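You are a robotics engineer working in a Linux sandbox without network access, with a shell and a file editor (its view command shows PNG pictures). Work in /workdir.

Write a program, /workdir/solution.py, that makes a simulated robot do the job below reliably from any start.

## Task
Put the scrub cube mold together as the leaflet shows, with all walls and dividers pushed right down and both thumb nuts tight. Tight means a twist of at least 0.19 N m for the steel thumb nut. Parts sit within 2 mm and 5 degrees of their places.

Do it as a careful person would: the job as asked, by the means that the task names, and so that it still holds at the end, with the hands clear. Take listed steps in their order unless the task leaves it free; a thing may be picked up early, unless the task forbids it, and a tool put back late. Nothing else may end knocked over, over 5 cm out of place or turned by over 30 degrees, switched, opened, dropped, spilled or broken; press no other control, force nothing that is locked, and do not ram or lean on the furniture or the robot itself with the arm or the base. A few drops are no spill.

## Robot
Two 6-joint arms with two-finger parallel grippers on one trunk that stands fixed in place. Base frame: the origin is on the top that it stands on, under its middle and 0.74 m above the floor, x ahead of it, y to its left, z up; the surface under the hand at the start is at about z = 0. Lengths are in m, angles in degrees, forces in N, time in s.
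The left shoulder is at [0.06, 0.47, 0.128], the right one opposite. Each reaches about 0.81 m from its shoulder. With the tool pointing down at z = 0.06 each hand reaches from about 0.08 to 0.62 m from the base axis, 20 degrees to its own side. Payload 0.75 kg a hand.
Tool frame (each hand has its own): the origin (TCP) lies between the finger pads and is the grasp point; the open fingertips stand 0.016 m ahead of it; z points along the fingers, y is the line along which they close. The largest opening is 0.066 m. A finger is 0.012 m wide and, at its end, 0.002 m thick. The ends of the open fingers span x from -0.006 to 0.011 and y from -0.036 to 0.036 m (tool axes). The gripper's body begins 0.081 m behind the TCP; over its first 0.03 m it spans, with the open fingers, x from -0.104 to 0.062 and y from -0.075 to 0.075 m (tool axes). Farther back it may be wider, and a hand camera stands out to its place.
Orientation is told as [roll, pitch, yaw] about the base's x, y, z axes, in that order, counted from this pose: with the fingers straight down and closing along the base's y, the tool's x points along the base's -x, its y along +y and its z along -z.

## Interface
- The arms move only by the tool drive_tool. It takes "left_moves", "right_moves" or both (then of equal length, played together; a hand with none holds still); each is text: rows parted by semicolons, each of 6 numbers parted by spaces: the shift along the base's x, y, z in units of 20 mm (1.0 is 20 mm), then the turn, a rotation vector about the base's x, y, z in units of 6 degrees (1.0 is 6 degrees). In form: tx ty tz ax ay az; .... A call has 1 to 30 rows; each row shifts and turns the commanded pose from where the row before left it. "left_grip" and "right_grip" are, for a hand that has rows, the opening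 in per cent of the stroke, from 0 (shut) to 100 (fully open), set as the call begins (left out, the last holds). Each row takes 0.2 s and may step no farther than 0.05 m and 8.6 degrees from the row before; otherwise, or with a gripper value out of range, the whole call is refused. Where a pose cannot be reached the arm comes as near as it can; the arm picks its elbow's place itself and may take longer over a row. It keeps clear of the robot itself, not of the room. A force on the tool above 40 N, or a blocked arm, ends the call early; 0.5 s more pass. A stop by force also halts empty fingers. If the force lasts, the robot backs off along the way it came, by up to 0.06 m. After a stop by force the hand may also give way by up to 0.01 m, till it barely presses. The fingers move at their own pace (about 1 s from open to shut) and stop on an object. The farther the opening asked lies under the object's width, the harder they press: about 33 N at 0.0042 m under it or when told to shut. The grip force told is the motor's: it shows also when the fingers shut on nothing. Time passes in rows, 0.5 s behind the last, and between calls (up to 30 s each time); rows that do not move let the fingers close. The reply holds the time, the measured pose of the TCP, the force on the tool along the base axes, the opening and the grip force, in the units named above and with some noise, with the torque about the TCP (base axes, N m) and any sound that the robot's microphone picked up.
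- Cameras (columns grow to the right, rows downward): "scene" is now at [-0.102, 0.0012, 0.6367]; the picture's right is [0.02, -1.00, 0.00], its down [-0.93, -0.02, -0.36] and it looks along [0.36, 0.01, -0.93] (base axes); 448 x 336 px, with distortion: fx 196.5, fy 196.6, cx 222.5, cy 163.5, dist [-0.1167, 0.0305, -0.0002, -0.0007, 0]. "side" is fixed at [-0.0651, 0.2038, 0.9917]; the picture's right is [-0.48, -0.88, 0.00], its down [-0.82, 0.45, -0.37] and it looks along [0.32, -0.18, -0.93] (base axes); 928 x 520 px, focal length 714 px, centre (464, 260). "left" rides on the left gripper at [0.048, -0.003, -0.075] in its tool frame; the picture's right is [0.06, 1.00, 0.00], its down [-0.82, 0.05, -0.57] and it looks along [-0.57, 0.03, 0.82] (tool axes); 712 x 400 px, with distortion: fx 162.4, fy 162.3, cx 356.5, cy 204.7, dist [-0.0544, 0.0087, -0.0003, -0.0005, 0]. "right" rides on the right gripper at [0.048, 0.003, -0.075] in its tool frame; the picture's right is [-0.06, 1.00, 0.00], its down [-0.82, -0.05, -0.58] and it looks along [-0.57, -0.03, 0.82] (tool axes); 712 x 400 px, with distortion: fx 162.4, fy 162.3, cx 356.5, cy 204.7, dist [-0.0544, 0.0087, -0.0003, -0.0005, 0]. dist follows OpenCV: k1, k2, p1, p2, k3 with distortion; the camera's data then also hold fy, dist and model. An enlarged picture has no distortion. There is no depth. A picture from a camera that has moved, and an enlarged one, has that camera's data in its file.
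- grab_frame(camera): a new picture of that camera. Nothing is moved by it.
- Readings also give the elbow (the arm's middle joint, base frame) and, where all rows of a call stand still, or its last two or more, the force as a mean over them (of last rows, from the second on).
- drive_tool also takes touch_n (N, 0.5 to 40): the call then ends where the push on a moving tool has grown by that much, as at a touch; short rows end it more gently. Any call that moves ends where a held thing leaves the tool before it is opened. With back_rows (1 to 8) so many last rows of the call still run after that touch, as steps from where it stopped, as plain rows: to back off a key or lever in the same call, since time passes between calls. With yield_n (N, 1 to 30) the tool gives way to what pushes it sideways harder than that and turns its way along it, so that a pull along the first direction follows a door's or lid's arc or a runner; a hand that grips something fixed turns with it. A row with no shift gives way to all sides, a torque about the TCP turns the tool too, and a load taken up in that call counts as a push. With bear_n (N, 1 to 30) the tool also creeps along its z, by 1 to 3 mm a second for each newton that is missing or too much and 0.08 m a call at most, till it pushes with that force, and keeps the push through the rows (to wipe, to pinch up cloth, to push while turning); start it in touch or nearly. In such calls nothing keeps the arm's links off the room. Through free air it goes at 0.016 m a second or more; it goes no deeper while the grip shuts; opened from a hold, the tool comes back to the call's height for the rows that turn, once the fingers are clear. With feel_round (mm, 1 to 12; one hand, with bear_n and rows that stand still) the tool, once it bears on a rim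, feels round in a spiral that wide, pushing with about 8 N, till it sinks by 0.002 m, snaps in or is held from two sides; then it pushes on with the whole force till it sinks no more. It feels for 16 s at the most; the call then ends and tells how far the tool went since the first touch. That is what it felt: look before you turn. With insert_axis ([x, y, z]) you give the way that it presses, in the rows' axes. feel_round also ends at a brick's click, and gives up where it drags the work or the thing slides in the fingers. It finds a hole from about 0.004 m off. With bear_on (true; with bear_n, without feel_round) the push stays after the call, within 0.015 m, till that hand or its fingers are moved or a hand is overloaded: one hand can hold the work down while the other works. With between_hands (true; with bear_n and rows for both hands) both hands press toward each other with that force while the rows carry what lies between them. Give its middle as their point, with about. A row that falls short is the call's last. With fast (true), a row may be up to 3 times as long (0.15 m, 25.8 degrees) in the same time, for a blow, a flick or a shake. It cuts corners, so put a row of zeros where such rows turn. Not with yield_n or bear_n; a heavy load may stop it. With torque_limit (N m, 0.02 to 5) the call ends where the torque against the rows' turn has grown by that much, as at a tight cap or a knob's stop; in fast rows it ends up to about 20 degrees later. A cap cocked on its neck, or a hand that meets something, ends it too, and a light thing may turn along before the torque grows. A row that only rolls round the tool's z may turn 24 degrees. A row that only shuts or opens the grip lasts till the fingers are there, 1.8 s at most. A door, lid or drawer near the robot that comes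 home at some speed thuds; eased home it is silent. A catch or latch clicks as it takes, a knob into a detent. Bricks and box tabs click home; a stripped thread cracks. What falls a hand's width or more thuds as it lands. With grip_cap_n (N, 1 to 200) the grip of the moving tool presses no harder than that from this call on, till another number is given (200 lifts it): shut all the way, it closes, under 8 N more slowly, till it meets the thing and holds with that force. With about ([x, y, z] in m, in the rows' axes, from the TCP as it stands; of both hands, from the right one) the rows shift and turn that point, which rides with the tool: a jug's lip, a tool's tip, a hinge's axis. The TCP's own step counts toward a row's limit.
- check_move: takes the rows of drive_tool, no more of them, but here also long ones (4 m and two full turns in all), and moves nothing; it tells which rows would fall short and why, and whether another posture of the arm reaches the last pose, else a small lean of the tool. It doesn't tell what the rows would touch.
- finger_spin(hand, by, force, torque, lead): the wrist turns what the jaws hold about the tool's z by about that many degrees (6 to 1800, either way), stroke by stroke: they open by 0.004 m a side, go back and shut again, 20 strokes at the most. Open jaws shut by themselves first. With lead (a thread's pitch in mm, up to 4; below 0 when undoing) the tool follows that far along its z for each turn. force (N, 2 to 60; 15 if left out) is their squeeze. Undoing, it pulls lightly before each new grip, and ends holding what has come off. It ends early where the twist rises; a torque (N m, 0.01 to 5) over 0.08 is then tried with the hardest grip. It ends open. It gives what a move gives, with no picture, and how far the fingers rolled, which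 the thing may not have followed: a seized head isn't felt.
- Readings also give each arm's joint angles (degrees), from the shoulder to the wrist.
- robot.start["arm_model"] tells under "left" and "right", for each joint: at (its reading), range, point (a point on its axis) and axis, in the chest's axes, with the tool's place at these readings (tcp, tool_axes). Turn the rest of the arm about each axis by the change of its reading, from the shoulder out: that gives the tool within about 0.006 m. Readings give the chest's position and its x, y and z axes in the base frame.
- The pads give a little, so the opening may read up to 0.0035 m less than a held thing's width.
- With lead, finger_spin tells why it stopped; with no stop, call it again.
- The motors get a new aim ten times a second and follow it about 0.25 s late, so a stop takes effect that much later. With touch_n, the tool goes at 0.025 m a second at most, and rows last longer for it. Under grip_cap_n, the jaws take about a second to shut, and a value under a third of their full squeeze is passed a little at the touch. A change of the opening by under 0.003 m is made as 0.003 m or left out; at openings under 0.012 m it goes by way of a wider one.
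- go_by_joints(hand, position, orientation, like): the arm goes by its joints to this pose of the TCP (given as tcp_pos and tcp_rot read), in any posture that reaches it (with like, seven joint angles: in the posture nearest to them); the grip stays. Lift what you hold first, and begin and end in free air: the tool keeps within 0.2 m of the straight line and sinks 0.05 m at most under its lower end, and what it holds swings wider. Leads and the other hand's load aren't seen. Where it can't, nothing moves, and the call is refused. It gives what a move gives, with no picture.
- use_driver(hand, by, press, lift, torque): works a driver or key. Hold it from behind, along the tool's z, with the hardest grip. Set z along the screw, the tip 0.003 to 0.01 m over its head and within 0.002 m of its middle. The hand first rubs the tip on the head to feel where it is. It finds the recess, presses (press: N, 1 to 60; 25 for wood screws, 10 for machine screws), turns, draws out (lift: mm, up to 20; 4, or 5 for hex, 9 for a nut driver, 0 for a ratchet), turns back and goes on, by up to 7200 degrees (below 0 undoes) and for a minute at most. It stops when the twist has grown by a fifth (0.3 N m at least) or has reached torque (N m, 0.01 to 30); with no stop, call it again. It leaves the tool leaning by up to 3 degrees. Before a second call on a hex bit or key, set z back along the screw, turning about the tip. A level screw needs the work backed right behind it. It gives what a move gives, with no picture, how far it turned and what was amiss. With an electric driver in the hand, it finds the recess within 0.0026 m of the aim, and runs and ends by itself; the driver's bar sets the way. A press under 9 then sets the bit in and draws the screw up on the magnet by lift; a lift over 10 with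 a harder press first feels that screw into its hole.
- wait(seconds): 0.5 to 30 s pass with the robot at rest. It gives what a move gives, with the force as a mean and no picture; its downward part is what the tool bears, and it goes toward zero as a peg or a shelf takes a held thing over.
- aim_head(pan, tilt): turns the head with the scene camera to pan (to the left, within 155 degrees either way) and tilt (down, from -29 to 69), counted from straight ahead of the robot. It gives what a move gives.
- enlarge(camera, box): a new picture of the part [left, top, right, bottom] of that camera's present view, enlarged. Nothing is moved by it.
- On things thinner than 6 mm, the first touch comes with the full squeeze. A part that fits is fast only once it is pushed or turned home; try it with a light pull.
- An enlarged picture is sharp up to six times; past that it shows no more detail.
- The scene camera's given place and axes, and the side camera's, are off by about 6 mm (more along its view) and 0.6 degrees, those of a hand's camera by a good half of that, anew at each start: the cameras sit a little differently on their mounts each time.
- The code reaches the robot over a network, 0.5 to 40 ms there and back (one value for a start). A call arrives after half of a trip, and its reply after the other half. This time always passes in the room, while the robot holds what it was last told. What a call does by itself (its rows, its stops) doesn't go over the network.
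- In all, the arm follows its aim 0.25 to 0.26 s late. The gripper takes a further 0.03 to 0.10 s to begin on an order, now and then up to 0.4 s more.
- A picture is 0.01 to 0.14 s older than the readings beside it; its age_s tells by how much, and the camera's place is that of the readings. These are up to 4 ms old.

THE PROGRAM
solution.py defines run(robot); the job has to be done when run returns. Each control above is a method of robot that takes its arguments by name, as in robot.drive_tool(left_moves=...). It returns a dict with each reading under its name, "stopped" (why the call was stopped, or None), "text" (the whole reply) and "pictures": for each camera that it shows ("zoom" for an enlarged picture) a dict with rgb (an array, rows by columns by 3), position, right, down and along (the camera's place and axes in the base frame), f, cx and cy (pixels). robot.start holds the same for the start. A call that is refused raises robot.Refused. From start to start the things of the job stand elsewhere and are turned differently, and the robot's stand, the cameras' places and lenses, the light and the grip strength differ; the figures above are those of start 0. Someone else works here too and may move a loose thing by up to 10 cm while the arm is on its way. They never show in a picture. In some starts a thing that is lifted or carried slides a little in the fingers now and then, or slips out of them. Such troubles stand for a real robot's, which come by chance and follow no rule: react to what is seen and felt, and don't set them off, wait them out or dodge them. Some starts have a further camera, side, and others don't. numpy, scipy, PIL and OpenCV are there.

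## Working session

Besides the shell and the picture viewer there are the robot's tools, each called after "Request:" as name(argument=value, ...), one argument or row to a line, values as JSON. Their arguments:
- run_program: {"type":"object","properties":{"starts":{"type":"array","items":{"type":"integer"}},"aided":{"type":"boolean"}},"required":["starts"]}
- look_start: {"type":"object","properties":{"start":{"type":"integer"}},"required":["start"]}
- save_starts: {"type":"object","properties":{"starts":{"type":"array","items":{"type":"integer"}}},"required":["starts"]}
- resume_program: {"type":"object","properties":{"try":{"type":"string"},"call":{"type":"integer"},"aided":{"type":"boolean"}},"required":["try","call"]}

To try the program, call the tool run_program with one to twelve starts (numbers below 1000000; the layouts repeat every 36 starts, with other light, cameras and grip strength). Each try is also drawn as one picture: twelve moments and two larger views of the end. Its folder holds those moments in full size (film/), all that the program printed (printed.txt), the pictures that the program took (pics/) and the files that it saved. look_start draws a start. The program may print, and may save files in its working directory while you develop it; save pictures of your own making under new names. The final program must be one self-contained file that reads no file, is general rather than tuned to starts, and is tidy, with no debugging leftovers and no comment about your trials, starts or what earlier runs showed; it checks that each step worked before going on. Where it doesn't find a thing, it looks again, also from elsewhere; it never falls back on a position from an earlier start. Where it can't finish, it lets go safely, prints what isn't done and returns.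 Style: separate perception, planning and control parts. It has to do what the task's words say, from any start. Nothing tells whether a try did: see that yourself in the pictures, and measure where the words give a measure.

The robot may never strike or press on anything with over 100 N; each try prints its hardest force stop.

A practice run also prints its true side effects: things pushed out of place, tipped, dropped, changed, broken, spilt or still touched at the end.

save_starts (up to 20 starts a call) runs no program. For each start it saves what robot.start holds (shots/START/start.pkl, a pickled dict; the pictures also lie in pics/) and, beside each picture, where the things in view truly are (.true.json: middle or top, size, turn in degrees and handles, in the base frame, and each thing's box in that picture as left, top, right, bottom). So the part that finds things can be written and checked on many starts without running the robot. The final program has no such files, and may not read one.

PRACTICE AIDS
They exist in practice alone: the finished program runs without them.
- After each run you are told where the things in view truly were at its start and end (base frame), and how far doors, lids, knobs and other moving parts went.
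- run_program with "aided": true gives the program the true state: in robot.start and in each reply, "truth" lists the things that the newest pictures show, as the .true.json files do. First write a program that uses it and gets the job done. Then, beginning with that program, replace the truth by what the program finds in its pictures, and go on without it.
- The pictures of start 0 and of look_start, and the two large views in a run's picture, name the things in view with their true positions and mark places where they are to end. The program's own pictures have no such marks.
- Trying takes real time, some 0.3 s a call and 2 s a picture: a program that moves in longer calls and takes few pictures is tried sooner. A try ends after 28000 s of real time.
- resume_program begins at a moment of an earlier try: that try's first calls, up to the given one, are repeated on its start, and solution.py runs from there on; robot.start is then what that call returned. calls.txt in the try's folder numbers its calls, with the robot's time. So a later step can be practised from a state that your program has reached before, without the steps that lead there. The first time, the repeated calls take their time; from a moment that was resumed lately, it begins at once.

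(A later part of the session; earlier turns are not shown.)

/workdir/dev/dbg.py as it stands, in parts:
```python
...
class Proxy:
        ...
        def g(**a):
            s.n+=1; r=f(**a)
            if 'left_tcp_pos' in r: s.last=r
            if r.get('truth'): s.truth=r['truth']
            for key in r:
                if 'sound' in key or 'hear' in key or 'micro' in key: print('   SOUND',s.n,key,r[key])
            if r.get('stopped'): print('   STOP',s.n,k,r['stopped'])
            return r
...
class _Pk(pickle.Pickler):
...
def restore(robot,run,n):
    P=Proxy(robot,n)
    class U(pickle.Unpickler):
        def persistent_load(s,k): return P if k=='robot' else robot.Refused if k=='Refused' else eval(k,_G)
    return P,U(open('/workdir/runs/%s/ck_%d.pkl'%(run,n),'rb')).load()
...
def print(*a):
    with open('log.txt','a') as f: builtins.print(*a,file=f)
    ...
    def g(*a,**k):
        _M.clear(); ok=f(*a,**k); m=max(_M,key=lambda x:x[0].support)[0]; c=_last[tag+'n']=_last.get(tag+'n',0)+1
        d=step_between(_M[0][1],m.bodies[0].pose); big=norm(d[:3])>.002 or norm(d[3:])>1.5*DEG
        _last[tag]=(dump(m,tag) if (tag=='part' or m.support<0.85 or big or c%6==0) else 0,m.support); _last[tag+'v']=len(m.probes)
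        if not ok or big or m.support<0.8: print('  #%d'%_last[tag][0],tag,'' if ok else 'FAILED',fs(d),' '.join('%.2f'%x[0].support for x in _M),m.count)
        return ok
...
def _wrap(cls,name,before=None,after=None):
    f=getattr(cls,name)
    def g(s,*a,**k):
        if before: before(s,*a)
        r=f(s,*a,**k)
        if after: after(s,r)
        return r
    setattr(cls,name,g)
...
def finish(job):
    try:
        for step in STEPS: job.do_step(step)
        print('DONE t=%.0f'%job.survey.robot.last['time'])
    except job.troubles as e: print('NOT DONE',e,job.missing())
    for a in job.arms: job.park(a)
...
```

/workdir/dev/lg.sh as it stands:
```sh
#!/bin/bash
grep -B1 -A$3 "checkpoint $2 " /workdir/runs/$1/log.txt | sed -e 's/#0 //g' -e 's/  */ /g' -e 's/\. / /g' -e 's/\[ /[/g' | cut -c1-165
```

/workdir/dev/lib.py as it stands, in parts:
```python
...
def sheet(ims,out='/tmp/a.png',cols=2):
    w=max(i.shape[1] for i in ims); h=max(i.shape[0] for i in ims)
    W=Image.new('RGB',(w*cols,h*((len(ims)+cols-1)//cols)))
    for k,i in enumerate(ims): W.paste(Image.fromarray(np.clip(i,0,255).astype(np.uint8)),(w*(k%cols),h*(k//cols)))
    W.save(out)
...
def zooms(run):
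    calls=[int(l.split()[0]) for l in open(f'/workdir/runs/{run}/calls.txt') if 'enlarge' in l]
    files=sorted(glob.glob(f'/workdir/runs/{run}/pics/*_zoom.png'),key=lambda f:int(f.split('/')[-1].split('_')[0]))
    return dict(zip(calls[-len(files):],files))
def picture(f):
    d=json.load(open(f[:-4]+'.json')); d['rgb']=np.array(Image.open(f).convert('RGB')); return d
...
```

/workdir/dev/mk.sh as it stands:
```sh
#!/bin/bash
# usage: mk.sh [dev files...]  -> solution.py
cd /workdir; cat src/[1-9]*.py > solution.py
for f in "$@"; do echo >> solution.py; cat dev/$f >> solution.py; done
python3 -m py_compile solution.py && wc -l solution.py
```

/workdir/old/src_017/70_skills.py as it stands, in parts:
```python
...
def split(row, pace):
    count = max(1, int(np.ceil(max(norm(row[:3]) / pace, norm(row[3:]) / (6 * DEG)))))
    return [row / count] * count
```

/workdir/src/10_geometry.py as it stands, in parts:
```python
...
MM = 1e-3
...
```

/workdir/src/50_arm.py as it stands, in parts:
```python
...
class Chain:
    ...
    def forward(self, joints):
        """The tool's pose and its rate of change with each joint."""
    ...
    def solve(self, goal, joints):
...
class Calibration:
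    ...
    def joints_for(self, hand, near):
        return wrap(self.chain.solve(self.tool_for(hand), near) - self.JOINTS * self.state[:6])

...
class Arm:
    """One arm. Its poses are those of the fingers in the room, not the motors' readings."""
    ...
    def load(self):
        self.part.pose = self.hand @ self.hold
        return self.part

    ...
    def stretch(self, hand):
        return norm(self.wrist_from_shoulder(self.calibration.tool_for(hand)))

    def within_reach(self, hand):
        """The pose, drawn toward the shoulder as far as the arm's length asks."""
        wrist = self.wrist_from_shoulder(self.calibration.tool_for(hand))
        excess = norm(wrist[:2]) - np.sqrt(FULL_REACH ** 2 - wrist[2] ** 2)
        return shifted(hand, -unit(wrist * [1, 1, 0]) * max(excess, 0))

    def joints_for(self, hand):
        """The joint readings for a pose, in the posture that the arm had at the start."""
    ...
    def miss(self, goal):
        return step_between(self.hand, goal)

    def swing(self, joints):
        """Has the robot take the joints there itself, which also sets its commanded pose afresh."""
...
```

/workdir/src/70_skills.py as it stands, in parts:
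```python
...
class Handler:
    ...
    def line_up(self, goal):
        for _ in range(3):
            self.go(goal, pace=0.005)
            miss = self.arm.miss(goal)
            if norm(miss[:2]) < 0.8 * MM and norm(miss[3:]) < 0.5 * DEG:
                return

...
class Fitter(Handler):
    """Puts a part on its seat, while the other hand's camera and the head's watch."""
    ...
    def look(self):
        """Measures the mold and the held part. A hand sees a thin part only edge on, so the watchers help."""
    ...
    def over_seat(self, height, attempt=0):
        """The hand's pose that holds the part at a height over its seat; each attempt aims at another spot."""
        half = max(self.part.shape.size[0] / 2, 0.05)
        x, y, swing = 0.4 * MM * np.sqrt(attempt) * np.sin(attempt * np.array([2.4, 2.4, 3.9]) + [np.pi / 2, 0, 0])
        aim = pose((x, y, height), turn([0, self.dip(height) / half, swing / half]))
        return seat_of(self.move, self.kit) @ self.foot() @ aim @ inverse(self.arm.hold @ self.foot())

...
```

```bash
cd /workdir; python3 - <<'E'
import pickle
s=pickle.load(open('shots/10/start.pkl','rb')); print(s['arm_model']['left']['range'])
E
grep -h "^  hold" runs/024_start{10,26}/log.txt | sed -e 's/  */ /g' | cut -c1-120 | tail -22; dev/lg.sh 024_start26 658 12; sed -n 603,628p runs/024_start10/calls.txt | xargs
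```

```text
[[-175.0, 175.0], [-104.0, 70.0], [0.0, 0.0], [2.0, 178.0], [-175.0, 175.0], [-105.0, 126.0], [-175.0, 175.0]]
 hold [-0.88 0.17 0.27 | -0.21 0.27 0.03] w 0.0023 stretch 0.387 [ 41. 4. 112. 32. 47. 112.]
 hold [-0.06 -0.14 -1.59 | 0.29 0.46 0.20] w 0.0019 stretch 0.465 [ 61. 16. 91. -9. 65. -116.]
 hold [ 1.39 0.22 -0.51 | -0.20 13.37 -0.29] w 0.0019 stretch 0.491 [ 56. 21. 83. 3. 75. -126.]
 hold [ 1.34 0.27 -0.79 | -0.25 15.94 -0.27] w 0.0019 stretch 0.498 [ 55. 22. 81. 5. 77. -128.]
 hold [ 0.07 -0.27 0.31 | 0.39 0.48 0.16] w 0.0019 stretch 0.490 [ 56. 21. 83. 5. 76. -127.]
 hold [ 0.23 -0.14 -0.42 | 0.34 0.40 0.18] w 0.0019 stretch 0.430 [ 61. 10. 101. -15. 60. -113.]
 hold [ 0.77 -0.17 0.35 | 0.30 0.38 0.10] w 0.0019 stretch 0.391 [ 61. 4. 111. -22. 55. -109.]
 hold [-0.08 -0.05 2.75 | -0.41 -3.33 -0.03] w 0.0236 stretch 0.533 [ 51. 29. 68. -4. 86. -41.]
 hold [ 0.86 -0.14 -0.72 | 0.24 0.16 0.33] w 0.0236 stretch 0.429 [ 62. 8. 101. -3. 72. -29.]
 hold [-1.04 -0.12 3.47 | -0.00 2.32 -0.21] w 0.011 stretch 0.397 [ 51. 4. 109. -8. 63. -128.]
 hold [-0.63 -0.14 -1.58 | -0.08 -0.31 -0.15] w 0.011 stretch 0.522 [ 60. 29. 72. -2. 80. -122.]
 hold [-0.56 0.01 -0.44 | -0.04 -0.90 -0.00] w 0.025 stretch 0.417 [ 63. 8. 104. -4. 68. -119.]
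 hold [ 0.30 0.05 -1.44 | -0.09 0.73 -14.83] w 0.0247 stretch 0.515 [ 50. 27. 75. -3. 79. 108.]
 hold [ 1.53 0.14 -0.45 | -0.48 0.66 0.05] w 0.002 stretch 0.577 [ 64. 45. 47. 13. 69. 152.]
 hold [-0.27 0.16 -1.66 | -0.53 0.21 -0.02] w 0.0022 stretch 0.580 [ 60. 46. 45. 18. 66. 147.]
 hold [ 0.86 -0.22 -0.72 | 0.28 0.61 0.10] w 0.002 stretch 0.433 [ 63. 11. 100. -21. 62. -111.]
 hold [ 0.61 -0.05 -4.90 | 0.04 -29.80 0.25] w 0.002 stretch 0.382 [ 76. 12. 113. -61. 59. -71.]
 hold [-2.11 -0.05 1.52 | 0.26 0.31 -0.01] w 0.002 stretch 0.407 [ 60. 6. 107. -21. 59. -113.]
 hold [ 0.31 -0.07 -0.25 | 0.17 2.21 -0.27] w 0.002 stretch 0.500 [ 57. 23. 80. 1. 79. -126.]
 hold [ 5.77 0.44 2.12 | -0.26 25.12 -0.66] w 0.002 stretch 0.544 [ 49. 35. 64. 17. 100. -133.]
 hold [-1.50 -0.04 1.85 | 0.26 0.41 -0.02] w 0.002 stretch 0.416 [ 67. 10. 105. -34. 58. -100.]
 hold [-1.10 0.00 -1.64 | -0.00 0.15 -0.00] w 0.002 stretch 0.455 [55. 20. 94. -2. 67. 52.]
 hold [0.86 -0.22 -0.72 | 0.28 0.61 0.10] w 0.002 stretch 0.433 [63 11 100 -21 62 -111.]
== checkpoint 658 lower t=586
 lowe 0 [-0.03 1.12 44.74 | 0.12 -1.60 0.02] c661 F0,-1,4.3 0.94 v3 0.92 T [5.8 7.2 0.2] [-0.5 -0.1] foot 72
 lowe 0 [-0.01 0.74 35.65 | -0.05 -1.70 0.22] c666 F0,-1,5.3 0.93 v3 0.91 T [5.8 8.1 0.3] [-0.3 -0.1] foot 63
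 lowe 0 [-0.54 0.69 33.31 | 0.06 -1.81 0.08] c671 F-1,2,4.8 0.95 v3 0.92 T [5.1 8 -0.2] [0.3 0.2] foot 61
 lowe 0 [-0.52 0.78 32.68 | 0.11 -2.21 -0.01] c676 F-1,-1,8.8 0.94 v3 #139 0.91 T [4.8 8.1 0.4] [0.3 0.5] foot 60
 #142 hold [0.29 0.10 0.62 | 0.31 1.52 -0.10] 0.91 0.93 87
 lowe 1 [-0.43 0.18 31.29 | -0.05 -2.44 -0.32] c681 F1,-1,2.5 #142 0.93 v3 0.91 T [4.8 7.5 -0.2] [-0.1 0.7] foot 58
 lowe 2 [-0.96 0.95 32.34 | 0.35 -1.38 0.14] c688 F-0,-1,8.5 0.95 v2 0.92 T [4.8 8 0.7] [-1.2 1.5] foot 59
 #145 hold [-0.13 0.13 0.59 | 0.46 2.00 0.06] 0.89 0.90 0.91 0.36 81
 lowe 3 [-0.05 0.71 32.02 | -0.33 -3.39 -0.06] c693 F1,0,7.2 #145 0.91 v3 0.92 T [5.2 8.3 -0.1] [-1 -0.1] foot 57
 lowe 4 [-0.60 1.14 33.38 | 0.20 -2.20 0.30] c700 F-0,-1,6.4 0.91 v3 0.92 T [4.8 8.4 -0.1] [-0.2 -0.1] foot 60
 #148 hold [-0.34 0.17 0.89 | 0.25 4.03 -0.32] 0.89 0.93 82
 lowe 5 [0.20 0.03 31.36 | -0.19 -4.87 0.18] c706 F-1,3,6.9 #148 0.93 v3 0.91 T [4.4 7.6 -0.2] [0.2 -1.7] foot 56
603 557.2 s drive_tool 604 557.9 s drive_tool 605 558.7 s drive_tool 606 559.6 s drive_tool 607 559.6 s enlarge 608 559.8 s enlarge 609 559.8 s enlarge 610 560.9 s drive_tool 611 561.6 s drive_tool 612 562.4 s drive_tool 613 563.4 s drive_tool 614 563.4 s enlarge 615 563.6 s enlarge 616 563.6 s enlarge 617 564.6 s drive_tool 618 565.4 s drive_tool 619 566.3 s drive_tool 620 566.4 s enlarge 621 566.5 s enlarge 622 566.5 s enlarge 623 567.5 s drive_tool 624 568.4 s drive_tool 625 568.5 s enlarge 626 568.6 s enlarge 627 568.7 s enlarge 628 569.9 s drive_tool
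```

```bash
cd /workdir; python3 - <<'E'
import pickle,numpy as np
np.set_printoptions(precision=2,suppress=True,linewidth=200)
M=pickle.load(open('runs/022_start10/miss.pkl','rb'))
N=[m for m in M if m[2]=='short divider' and m[1]=='left']
for m in N[:26]: print(m[0][:5],'want',np.degrees(m[5]-m[3]).round(1),'err',np.degrees(m[5]-m[4]),(m[6][:3]*1e3).round(1),m[7].round())
print(np.degrees(N[10][4]))
E
grep -A14 "^  hold" runs/022_start10/log.txt | tail -32 | head -0; cd dev; python3 - <<'E'
from lib import *
z=zooms('024_start10'); sheet([picture(z[n])['rgb'] for n in (607,608,609,714,715,716)],cols=3)
E
```

```text
Traceback (most recent call last):
  File "<stdin>", line 6, in <module>
IndexError: list index out of range
```

View /tmp/a.png

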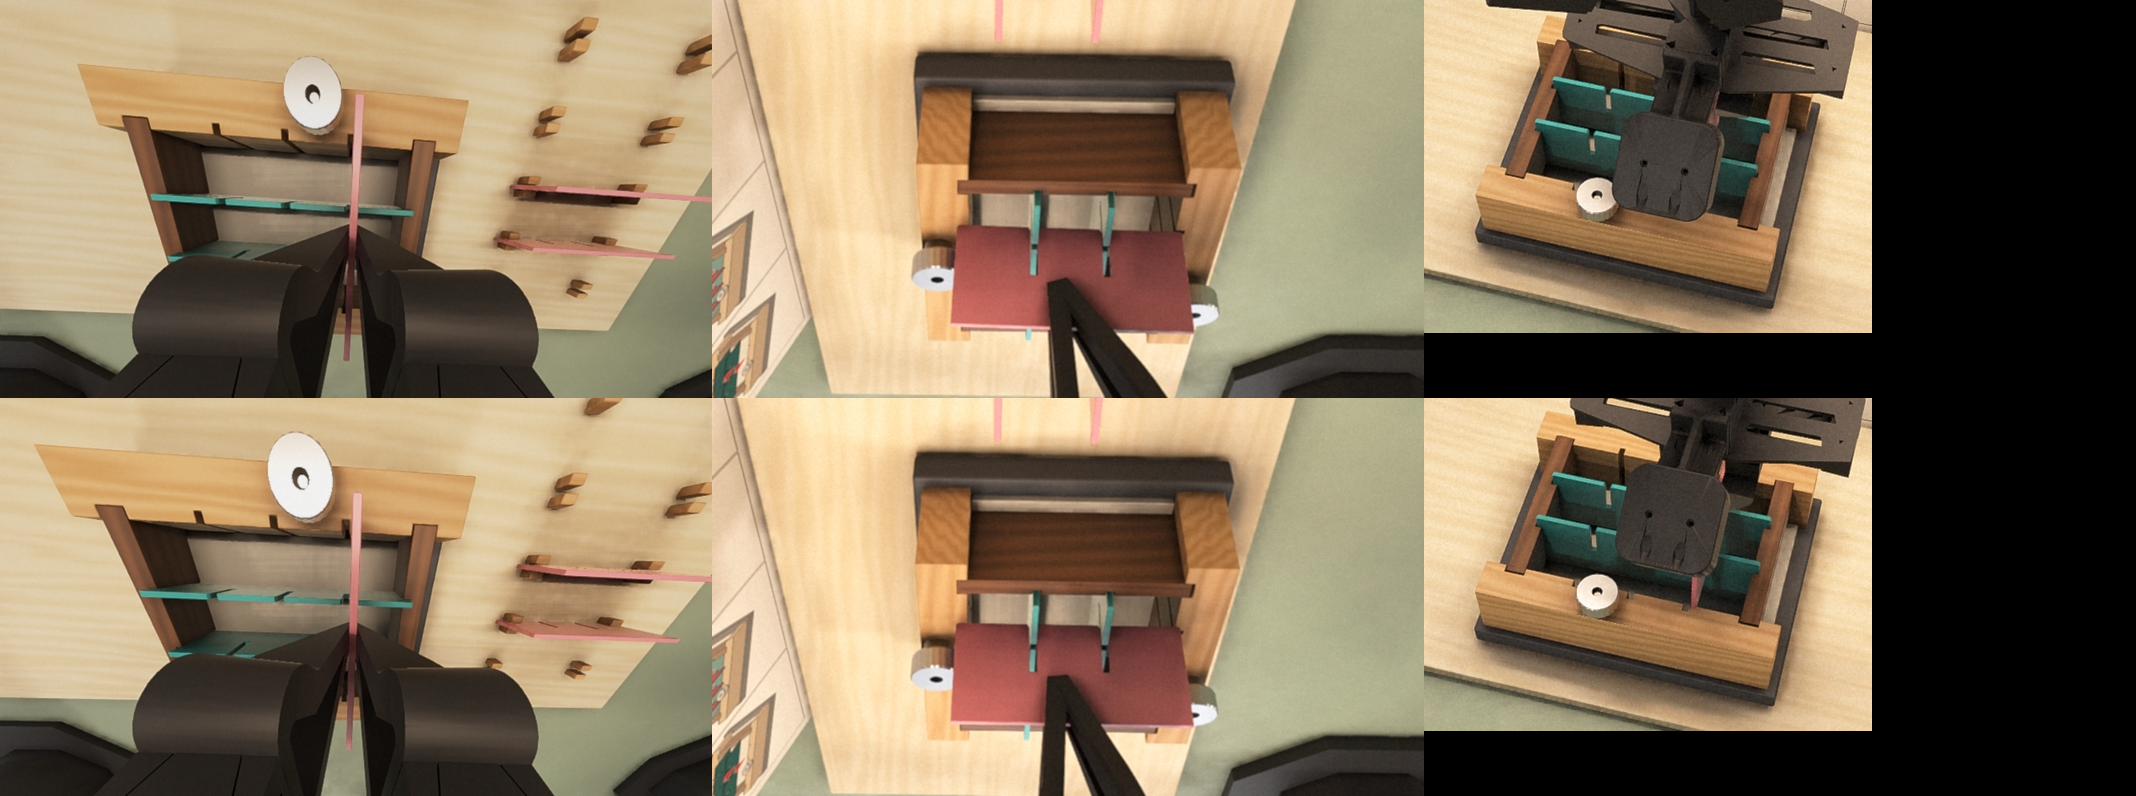

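```bash
cd /workdir; grep checkpoint runs/024_start10/log.txt | grep "short div" | head -2; cat > dev/e18.py <<'E'
_go=Arm.go; SEEN=set()
def _go2(s,*g,**k):
    q=s.joints; r=_go(s,*g,**k); w=s.joints_for(s.within_reach(g[-1]))
    print('      go',sys._getframe(2).f_code.co_name[:5],'want',np.degrees(w-q).round(1),'err',np.degrees(w-s.joints),(s.miss(g[-1])[:3]/MM).round(1),'st %.3f'%s.stretch(g[-1]))
    for l in s.robot.last['text'].split('\n'):
        if l[:12] not in SEEN: SEEN.add(l[:12]); print('TEXT',l[:200])
    return r
Arm.go=_go2
E
N=$(grep checkpoint runs/024_start10/log.txt | grep "short div" | head -1 | awk '{print $3}'); cat > dev/e19.py <<E
def run1(robot):
    global JOB
    P,j=restore(robot,'024_start10',$N); JOB=j
    def stop(s):
        s.look(); s.line_up(s.over_seat(0.04)); s.line_up(s.over_seat(0.045)); print('SYNC'); s.arm.swing(s.arm.joints); s.line_up(s.over_seat(0.04)); s.line_up(s.over_seat(0.045)); raise ZeroDivisionError
    Fitter.lower=stop
    try: finish(j)
    except ZeroDivisionError: pass
E
dev/mk.sh dbg.py e18.py e19.py; echo $N
```

```text
== checkpoint 580 short divider t=534
== checkpoint 1119 short divider t=842
1987 solution.py
580
```

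Request:
resume_program(
  try="024_start10",
  call=580,
  aided=true,
)

```text
start 10: the program ran to its end; ended at 561 s after 27 calls; force stops 0; side effects: mould cross0 is still touched; picture: runs/025_start10/film.png
truly, at the start (base frame, m): long mold wall middle [0.432, 0.357, 0.029], turned -90.0 degrees; short mold wall middle [0.307, 0.357, 0.027], turned -90.0 degrees; long divider middle [0.391, -0.1, 0.031], turned -90.0 degrees; long mold wall middle [0.37, 0.357, 0.029], turned -90.0 degrees; short mold wall middle [0.209, 0.401, 0.027], turned -132.0 degrees; long divider middle [0.436, -0.1, 0.031], turned -90.0 degrees; short divider middle [0.258, -0.1, 0.031], turned -90.0 degrees; short divider middle [0.303, -0.1, 0.031], turned -90.0 degrees; short divider middle [0.346, -0.1, 0.031], turned -90.0 degrees; steel thumb nut middle [0.419, 0.074, 0.017], turned -65.0 degrees; steel thumb nut middle [0.44, 0.204, 0.017], turned -38.0 degrees; mold base middle [0.307, 0.125, 0.043], turned -90.0 degrees; mold parts board middle [0.337, 0.125, 0.011], turned -90.0 degrees; mold leaflet middle [0.57, 0.125, 0.133], turned -90.0 degrees
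truly, at the end (base frame, m): long mold wall middle [0.244, 0.125, 0.045], turned 90.0 degrees; short mold wall middle [0.308, 0.2, 0.047], turned 0.0 degrees; long divider middle [0.325, 0.125, 0.051], turned -90.0 degrees; long mold wall middle [0.371, 0.125, 0.045], turned -90.0 degrees; short mold wall middle [0.308, 0.05, 0.047], turned 180.0 degrees; long divider middle [0.29, 0.125, 0.051], turned -90.0 degrees; short divider middle [0.308, 0.089, 0.095], turned 0.0 degrees; short divider middle [0.303, -0.1, 0.031], turned -90.0 degrees; short divider middle [0.346, -0.1, 0.031], turned -90.0 degrees; steel thumb nut middle [0.373, 0.107, 0.073], turned 152.0 degrees; steel thumb nut middle [0.242, 0.142, 0.073], turned -5.0 degrees; mold base middle [0.307, 0.125, 0.043], turned -90.0 degrees; mold parts board middle [0.337, 0.125, 0.011], turned -90.0 degrees; mold leaflet middle [0.57, 0.125, 0.133], turned -90.0 degrees
```

```bash
cd /workdir; grep -v "TEXT \(left\|right\|chest\|time\|head\)_\?[a-z_ ]*:" runs/025*/log.txt | sed -e 's/  */ /g' | cut -c1-200
```

```text
== checkpoint 580 short divider t=534
MOVE short divider left [306. 90.] from [259. -99. 31.] yaw 90 roll -2 pitch 0 cost 1.8 lean 15
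 way False 0.98
 #1 part [ 1.69 -1.36 0.69 | 0.02 -0.12 0.28] 0.95 37
 go take want [ 1.1 3.3 2. -2. -6.1 1.1] err [ 0.05 0.16 -0.13 -0.02 0.07 -0.07] [-0.4 -0.3 -1. ] st 0.563
TEXT left joints allow a turn about the tool's z of: [330.0, -20.0]
TEXT head pan, tilt: [15.0, 62.0]
 go take want [ 0.1 3.5 -1.2 0.4 -1.9 -0.5] err [ 0.03 0.24 -0.32 0.1 0.17 0.07] [-0.5 -0.7 -0.7] st 0.564
 go lift want [-0. -0.8 -2.4 -0.1 3.2 0.4] err [ 0.09 -0.42 0.34 0.3 -0.47 -0.09] [-1.5 -1.3 2.8] st 0.569
 go rise want [ -0. 0.1 -14.1 -0.3 13.9 1.3] err [ 0.02 -0.3 0.58 0.14 -0.58 -0.03] [-0.5 -0.5 0.2] st 0.590
 go carry want [ -6.8 -31.1 52.1 -17.9 -13.9 -273.3] err [ 0.11 -0.07 0.06 -0.08 -0.01 0.01] [-0.6 -0.1 0.3] st 0.471
 #4 mold [ 2.22 0.47 1.00 | 0.13 -0.20 0.33] 0.94 320
 carr [ 1.45 0.92 68.95 | 0.16 -1.24 -0.21] c596 F7,-13,0.8 #0 0.97 v3 #4 0.94 T [-0.7 -1.1 -0.4] [-0.3 -0.4] foot 97
 go carry want [-0.3 1.5 2.8 -0.2 -3.9 0.8] err [ 0.16 0.05 -0.12 -0.01 0.16 0.35] [-0.9 -0.7 0.2] st 0.462
 stop [-1.34 -0.42 43.36 | -0.11 -1.14 -0.29] c600 F0,-2,3.5 #0 0.94 v3 #0 0.92 T [-0.5 -0.9 -1. ] [-0.9 -1.1] foot 71
 go line_ want [ 0. 0.2 0.3 0.3 -0.4 0.3] err [ 0.11 0.16 0.1 0.13 -0.2 0.12] [-1.1 -0.8 -1.8] st 0.461
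 go line_ want [ 0.1 0.2 0.1 0.1 -0.2 0.1] err [ 0.1 0.14 0.08 0.15 -0.17 -0. ] [-1.1 -0.8 -1.5] st 0.461
 go line_ want [ 0.1 0.1 0.1 0.1 -0.2 -0. ] err [ 0.02 -0.16 0.1 -0.04 -0.21 0.04] [ 0. -0.3 0.8] st 0.461
 go line_ want [ 0. -0.5 -0.5 0. 0.6 -0.2] err [ 0.08 -0.14 0.05 -0.31 -0.12 0.45] [ 0.4 -0.2 1.1] st 0.463
SYNC
 go line_ want [ 0. 0.2 0.6 -0.3 -0.8 0.6] err [ 0.01 -0.05 0.02 -0.03 0.01 -0.36] [-0.1 0.1 0.3] st 0.461
 go line_ want [ 0. -0.3 -0.5 0.1 0.8 -0.6] err [ 0.06 -0.22 0.18 -0.04 -0.21 0.14] [-0.4 -0.1 0.9] st 0.463
```

```bash
cd /workdir; cat > dev/e18.py <<'E'
_go=Arm.go; GO=[]
def _go2(s,*g,**k):
    q=s.joints; r=_go(s,*g,**k); w=s.joints_for(s.within_reach(g[-1])); c=s.chain.solve(s.command,s.joints)
    tq=s.chain.forward(s.joints)[1].T@np.r_[s.force,s.torque]
    print('      go',sys._getframe(2).f_code.co_name[:4],'cmd-q',np.degrees(c-s.joints),'err',np.degrees(w-s.joints),(s.miss(g[-1])[:3]/MM).round(1),'tq',tq.round(1))
    return r
Arm.go=_go2
E
cat > dev/e19.py <<E
def run1(robot):
    global JOB
    P,j=restore(robot,'024_start10',580); JOB=j
    def stop(s):
        if P.n>650: raise ZeroDivisionError
    _wrap(Fitter,'look',before=stop)
    try: finish(j)
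    except ZeroDivisionError: pass
E
dev/mk.sh dbg.py e18.py e19.py
```

```text
1986 solution.py
```

Request:
resume_program(
  try="024_start10",
  call=580,
  aided=true,
)

```text
start 10: the program ran to its end; ended at 584 s after 72 calls; force stops 0; side effects: mould cross0 is still touched; picture: runs/026_start10/film.png
truly, at the start (base frame, m): long mold wall middle [0.432, 0.357, 0.029], turned -90.0 degrees; short mold wall middle [0.307, 0.357, 0.027], turned -90.0 degrees; long divider middle [0.391, -0.1, 0.031], turned -90.0 degrees; long mold wall middle [0.37, 0.357, 0.029], turned -90.0 degrees; short mold wall middle [0.209, 0.401, 0.027], turned -132.0 degrees; long divider middle [0.436, -0.1, 0.031], turned -90.0 degrees; short divider middle [0.258, -0.1, 0.031], turned -90.0 degrees; short divider middle [0.303, -0.1, 0.031], turned -90.0 degrees; short divider middle [0.346, -0.1, 0.031], turned -90.0 degrees; steel thumb nut middle [0.419, 0.074, 0.017], turned -65.0 degrees; steel thumb nut middle [0.44, 0.204, 0.017], turned -38.0 degrees; mold base middle [0.307, 0.125, 0.043], turned -90.0 degrees; mold parts board middle [0.337, 0.125, 0.011], turned -90.0 degrees; mold leaflet middle [0.57, 0.125, 0.133], turned -90.0 degrees
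truly, at the end (base frame, m): long mold wall middle [0.244, 0.125, 0.045], turned 90.0 degrees; short mold wall middle [0.308, 0.2, 0.047], turned 0.0 degrees; long divider middle [0.326, 0.124, 0.051], turned -90.0 degrees; long mold wall middle [0.371, 0.125, 0.045], turned -90.0 degrees; short mold wall middle [0.308, 0.05, 0.047], turned 180.0 degrees; long divider middle [0.291, 0.124, 0.051], turned -90.0 degrees; short divider middle [0.309, 0.086, 0.088], turned 0.0 degrees; short divider middle [0.303, -0.1, 0.031], turned -90.0 degrees; short divider middle [0.346, -0.1, 0.031], turned -90.0 degrees; steel thumb nut middle [0.374, 0.107, 0.073], turned 152.0 degrees; steel thumb nut middle [0.242, 0.142, 0.073], turned -5.0 degrees; mold base middle [0.308, 0.125, 0.043], turned -90.0 degrees; mold parts board middle [0.337, 0.125, 0.011], turned -90.0 degrees; mold leaflet middle [0.57, 0.125, 0.133], turned -90.0 degrees
```

```bash
cd /workdir; sed -e 's/  */ /g' -e 's/ #0.*//' -e 's/0\././g' runs/026*/log.txt | cut -c1-200 | sed -n 9,52p
```

```text
 go carr cmd-q [-.14 -2.01 .45 -.07 -.27 -.18] err [ .02 -.37 .47 .11 -.04 .04] [-1.4 1.6 .2] tq [ .8 .2 -3.7 . -2.6 -. ]
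 #4 mold [ 2.54 .79 1.30 | .19 -.24 .10] .94 314
 #7 hold [ 1.28 .11 -.44 | .22 -2.56 .06] .96 .96 132
 g [-.81 2.56 68.50 | .15 .92 -.10] c596 F6,-13,.5 #7 .96 v3 #4 .94 T [-.3 -.6 -1.2] [-1.1 -1.3] foot 96
 go carr cmd-q [-.27 -.49 .3 .22 -.11 -.17] err [-.11 -.22 .31 .04 .13 .05] [-.3 2.1 . ] tq [ . -1.6 -1.5 -.2 -.3 -. ]
 hold [-.01 -.11 1.25 | .23 2.46 -.00] w .0019 stretch .468 [ 6. 16. 9. -7. 67. -118.]
== checkpoint 597 lower t=555
 g [-.90 2.46 44.02 | .16 -1.12 -.47] c600 F1,-2,3.8
 go line cmd-q [-.04 -.72 .36 -.04 -.29 .58] err [ .1 -.24 .37 -.2 -.05 .36] [-.9 1.3 . ] tq [ .3 -1.5 -1.9 -.1 -.5 -. ]
 go line cmd-q [ .25 -1.89 .28 -.21 -.38 . ] err [ .1 -.23 .29 -.03 -.2 -.22] [-.9 .2 .3] tq [ .2 .7 -1.1 .2 -1.2 .1]
 go line cmd-q [ .12 -1.85 .24 .14 -.29 -.37] err [-.04 -.19 .25 .24 -.05 -.15] [-.9 .7 . ] tq [ .4 .4 -2.5 -.1 -1.8 -. ]
 go lowe cmd-q [-.14 -.48 .42 .27 -.04 -.04] err [-.08 .01 .43 .1 .2 -.05] [-1.1 2.7 -2.5] tq [-.1 -2.2 -2. -.2 -.2 . ]
 g [-1.01 3.51 36.74 | .55 -.87 -.03] c607 F1,-2,5.4
 go line cmd-q [-.14 -1.82 -.16 .05 -.17 -.04] err [ .02 -.16 .7 -.13 -.41 .18] [-.8 1.8 -2.3] tq [ . 2. 2.4 .1 .7 -. ]
 go line cmd-q [ .11 -1.82 .61 -.37 -.26 .45] err [ .05 -.16 .62 -.19 -.02 .23] [-1.3 2.6 -2. ] tq [ .5 -.5 -3.5 -.1 -2.2 -. ]
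 go line cmd-q [ .2 -1.7 .38 -.32 -.28 .53] err [ .07 -.04 .39 -.14 -.2 .31] [-.7 .9 -1.6] tq [ .1 .7 -1.2 .1 -1.3 . ]
 go lowe cmd-q [-.07 -.55 .8 .06 -.66 .16] err [-.14 -.22 .81 .21 -.42 -.06] [-1. 2.5 -2.6] tq [ .2 -3.7 -3. -.2 -.3 .1]
 g [-1.25 3.53 36.83 | -.00 -.86 .20] c614 F1,-2,8.6
 go line cmd-q [-.16 -2.06 .28 .25 .09 -.09] err [ . -.4 .29 .07 -.15 .13] [-.6 .6 1.6] tq [ .6 .4 -3.3 . -2.6 . ]
 go line cmd-q [ .02 -1.9 .18 .23 -.41 -.14] err [ .01 -.24 .19 .07 -.17 -.35] [-.4 .1 .9] tq [-. 1. -1.2 -. -1.2 . ]
 go lowe cmd-q [-.14 -.64 .54 .2 -.43 -.36] err [-.16 -.01 .54 .19 -.19 -.15] [-.5 2.2 -2.9] tq [-.2 -2.6 -2.5 -.2 -.4 .1]
 g [-1.22 3.53 36.87 | .49 -.90 -.55] c620 F2,-2,6.2 #10 .96 v3
 go line cmd-q [-.21 -1.91 -.22 .09 -.29 .23] err [-.05 -.25 .64 -.09 -.53 .01] [-.2 1.4 -1.3] tq [-.1 2.2 2. . .3 -. ]
 go line cmd-q [-.03 -1.88 .33 -.3 -.19 .06] err [ .09 -.22 .34 -.13 .05 .04] [-1.1 1.4 -. ] tq [ .5 -.3 -3.5 -. -2.2 . ]
 go line cmd-q [ .28 -1.86 .11 -.36 .32 .31] err [ .13 -.2 .12 -.19 .13 .17] [-.8 .6 1. ] tq [ .4 -.1 -3.7 -. -2.7 . ]
 go lowe cmd-q [ .1 -.53 .68 .02 -.81 -.01] err [-.04 -.14 .69 .2 -.57 -.23] [-1.1 1.1 -2.5] tq [ .2 -3.2 -2. -.1 .2 . ]
 g [-1.35 1.02 35.79 | -.16 -1.10 .90] c627 F-1,0,7.7
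 go line cmd-q [-.03 -1.98 .34 .17 -.5 -.62] err [ .13 -.31 .34 -.01 -.26 -.4 ] [-1.2 . .7] tq [ .3 1. -.8 -. -1.1 . ]
 go line cmd-q [ .26 -1.95 .3 .05 -.49 -.19] err [ .1 -.28 .31 .08 -.25 .03] [-1.2 -. .6] tq [ .1 .7 -.9 -. -1. . ]
 go line cmd-q [ .27 -1.9 .24 .21 -.4 .09] err [ .12 -.23 .25 .04 -.16 -.03] [-1.2 -. .5] tq [-.3 .7 -1. -.2 -.9 -. ]
 go lowe cmd-q [ .07 -.68 .64 .3 -.94 -.24] err [-.07 .02 .64 .33 -.7 -.41] [-1.1 .5 -3.5] tq [ .1 -3.9 -2.7 -.2 . .1]
 g [-1.40 1.23 35.69 | -.30 -.90 .56] c634 F-0,-1,9.2
 go line cmd-q [-.1 -1.95 .09 .28 -.15 -.33] err [ .06 -.29 .1 .1 -.13 -.11] [-.7 -.5 1.7] tq [ .2 .9 -1.8 -.1 -1.7 . ]
 go line cmd-q [ .25 -1.96 .14 .16 -.46 -.14] err [ .11 -.3 .16 -.01 -.22 .08] [-.7 -.5 1.5] tq [-.3 1.3 -.5 -.2 -.9 -. ]
 go line cmd-q [ .23 -1.92 .11 .04 -.41 .2 ] err [ .07 -.26 .12 .09 -.17 . ] [-.7 -.5 1.4] tq [-.3 1.4 -.6 -.2 -1. -. ]
 go lowe cmd-q [ .06 -.62 .4 .27 -.7 -.13] err [-.04 .12 .4 .22 -.46 -.33] [-.7 .2 -3.1] tq [ .3 -3.6 -2.2 -.3 .1 . ]
 g [-1.41 1.27 35.69 | -.10 -.88 .12] c641 F-1,0,8.2
 go line cmd-q [-.2 -1.89 -.12 .28 .21 .15] err [-.04 -.23 -.08 .1 -.03 .26] [ .3 -.5 2.2] tq [ .2 1.4 -1. -. -1.5 -. ]
 go line cmd-q [-.04 -1.9 -.28 .03 -.37 .36] err [ .07 -.25 .55 -.15 -.23 .14] [-1. 1.5 -.8] tq [ .2 2.2 1.8 .1 .5 -. ]
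 go line cmd-q [ .17 -1.91 .4 -.23 -.06 .27] err [ .03 -.25 .41 -.05 .18 .05] [-1.3 2.2 -.2] tq [ .4 1. -1.5 .1 -1.6 . ]
 go lowe cmd-q [-.06 -.59 .69 -.14 -.32 .14] err [-.09 .07 .7 -.03 -.08 -.05] [-1. 3.3 -4.2] tq [ .4 -3.1 -2.6 -.2 -.4 . ]
 g [-1.22 4.24 36.88 | 1.12 -.92 .28] c648 F0,-2,7.0
 go line cmd-q [ . -1.3 -.6 .16 .13 -.24] err [ .11 .01 .27 -.02 -.11 -.02] [-1.2 .4 -1.5] tq [-.4 2.2 3. -. 1. . ]
 go line cmd-q [ .13 -.81 .38 -.01 -.21 -.18] err [-.03 .02 .38 .06 .03 -.08] [-1. 1.8 -2.3] tq [-.7 -1.7 -2.5 -.3 -.8 .1]
```

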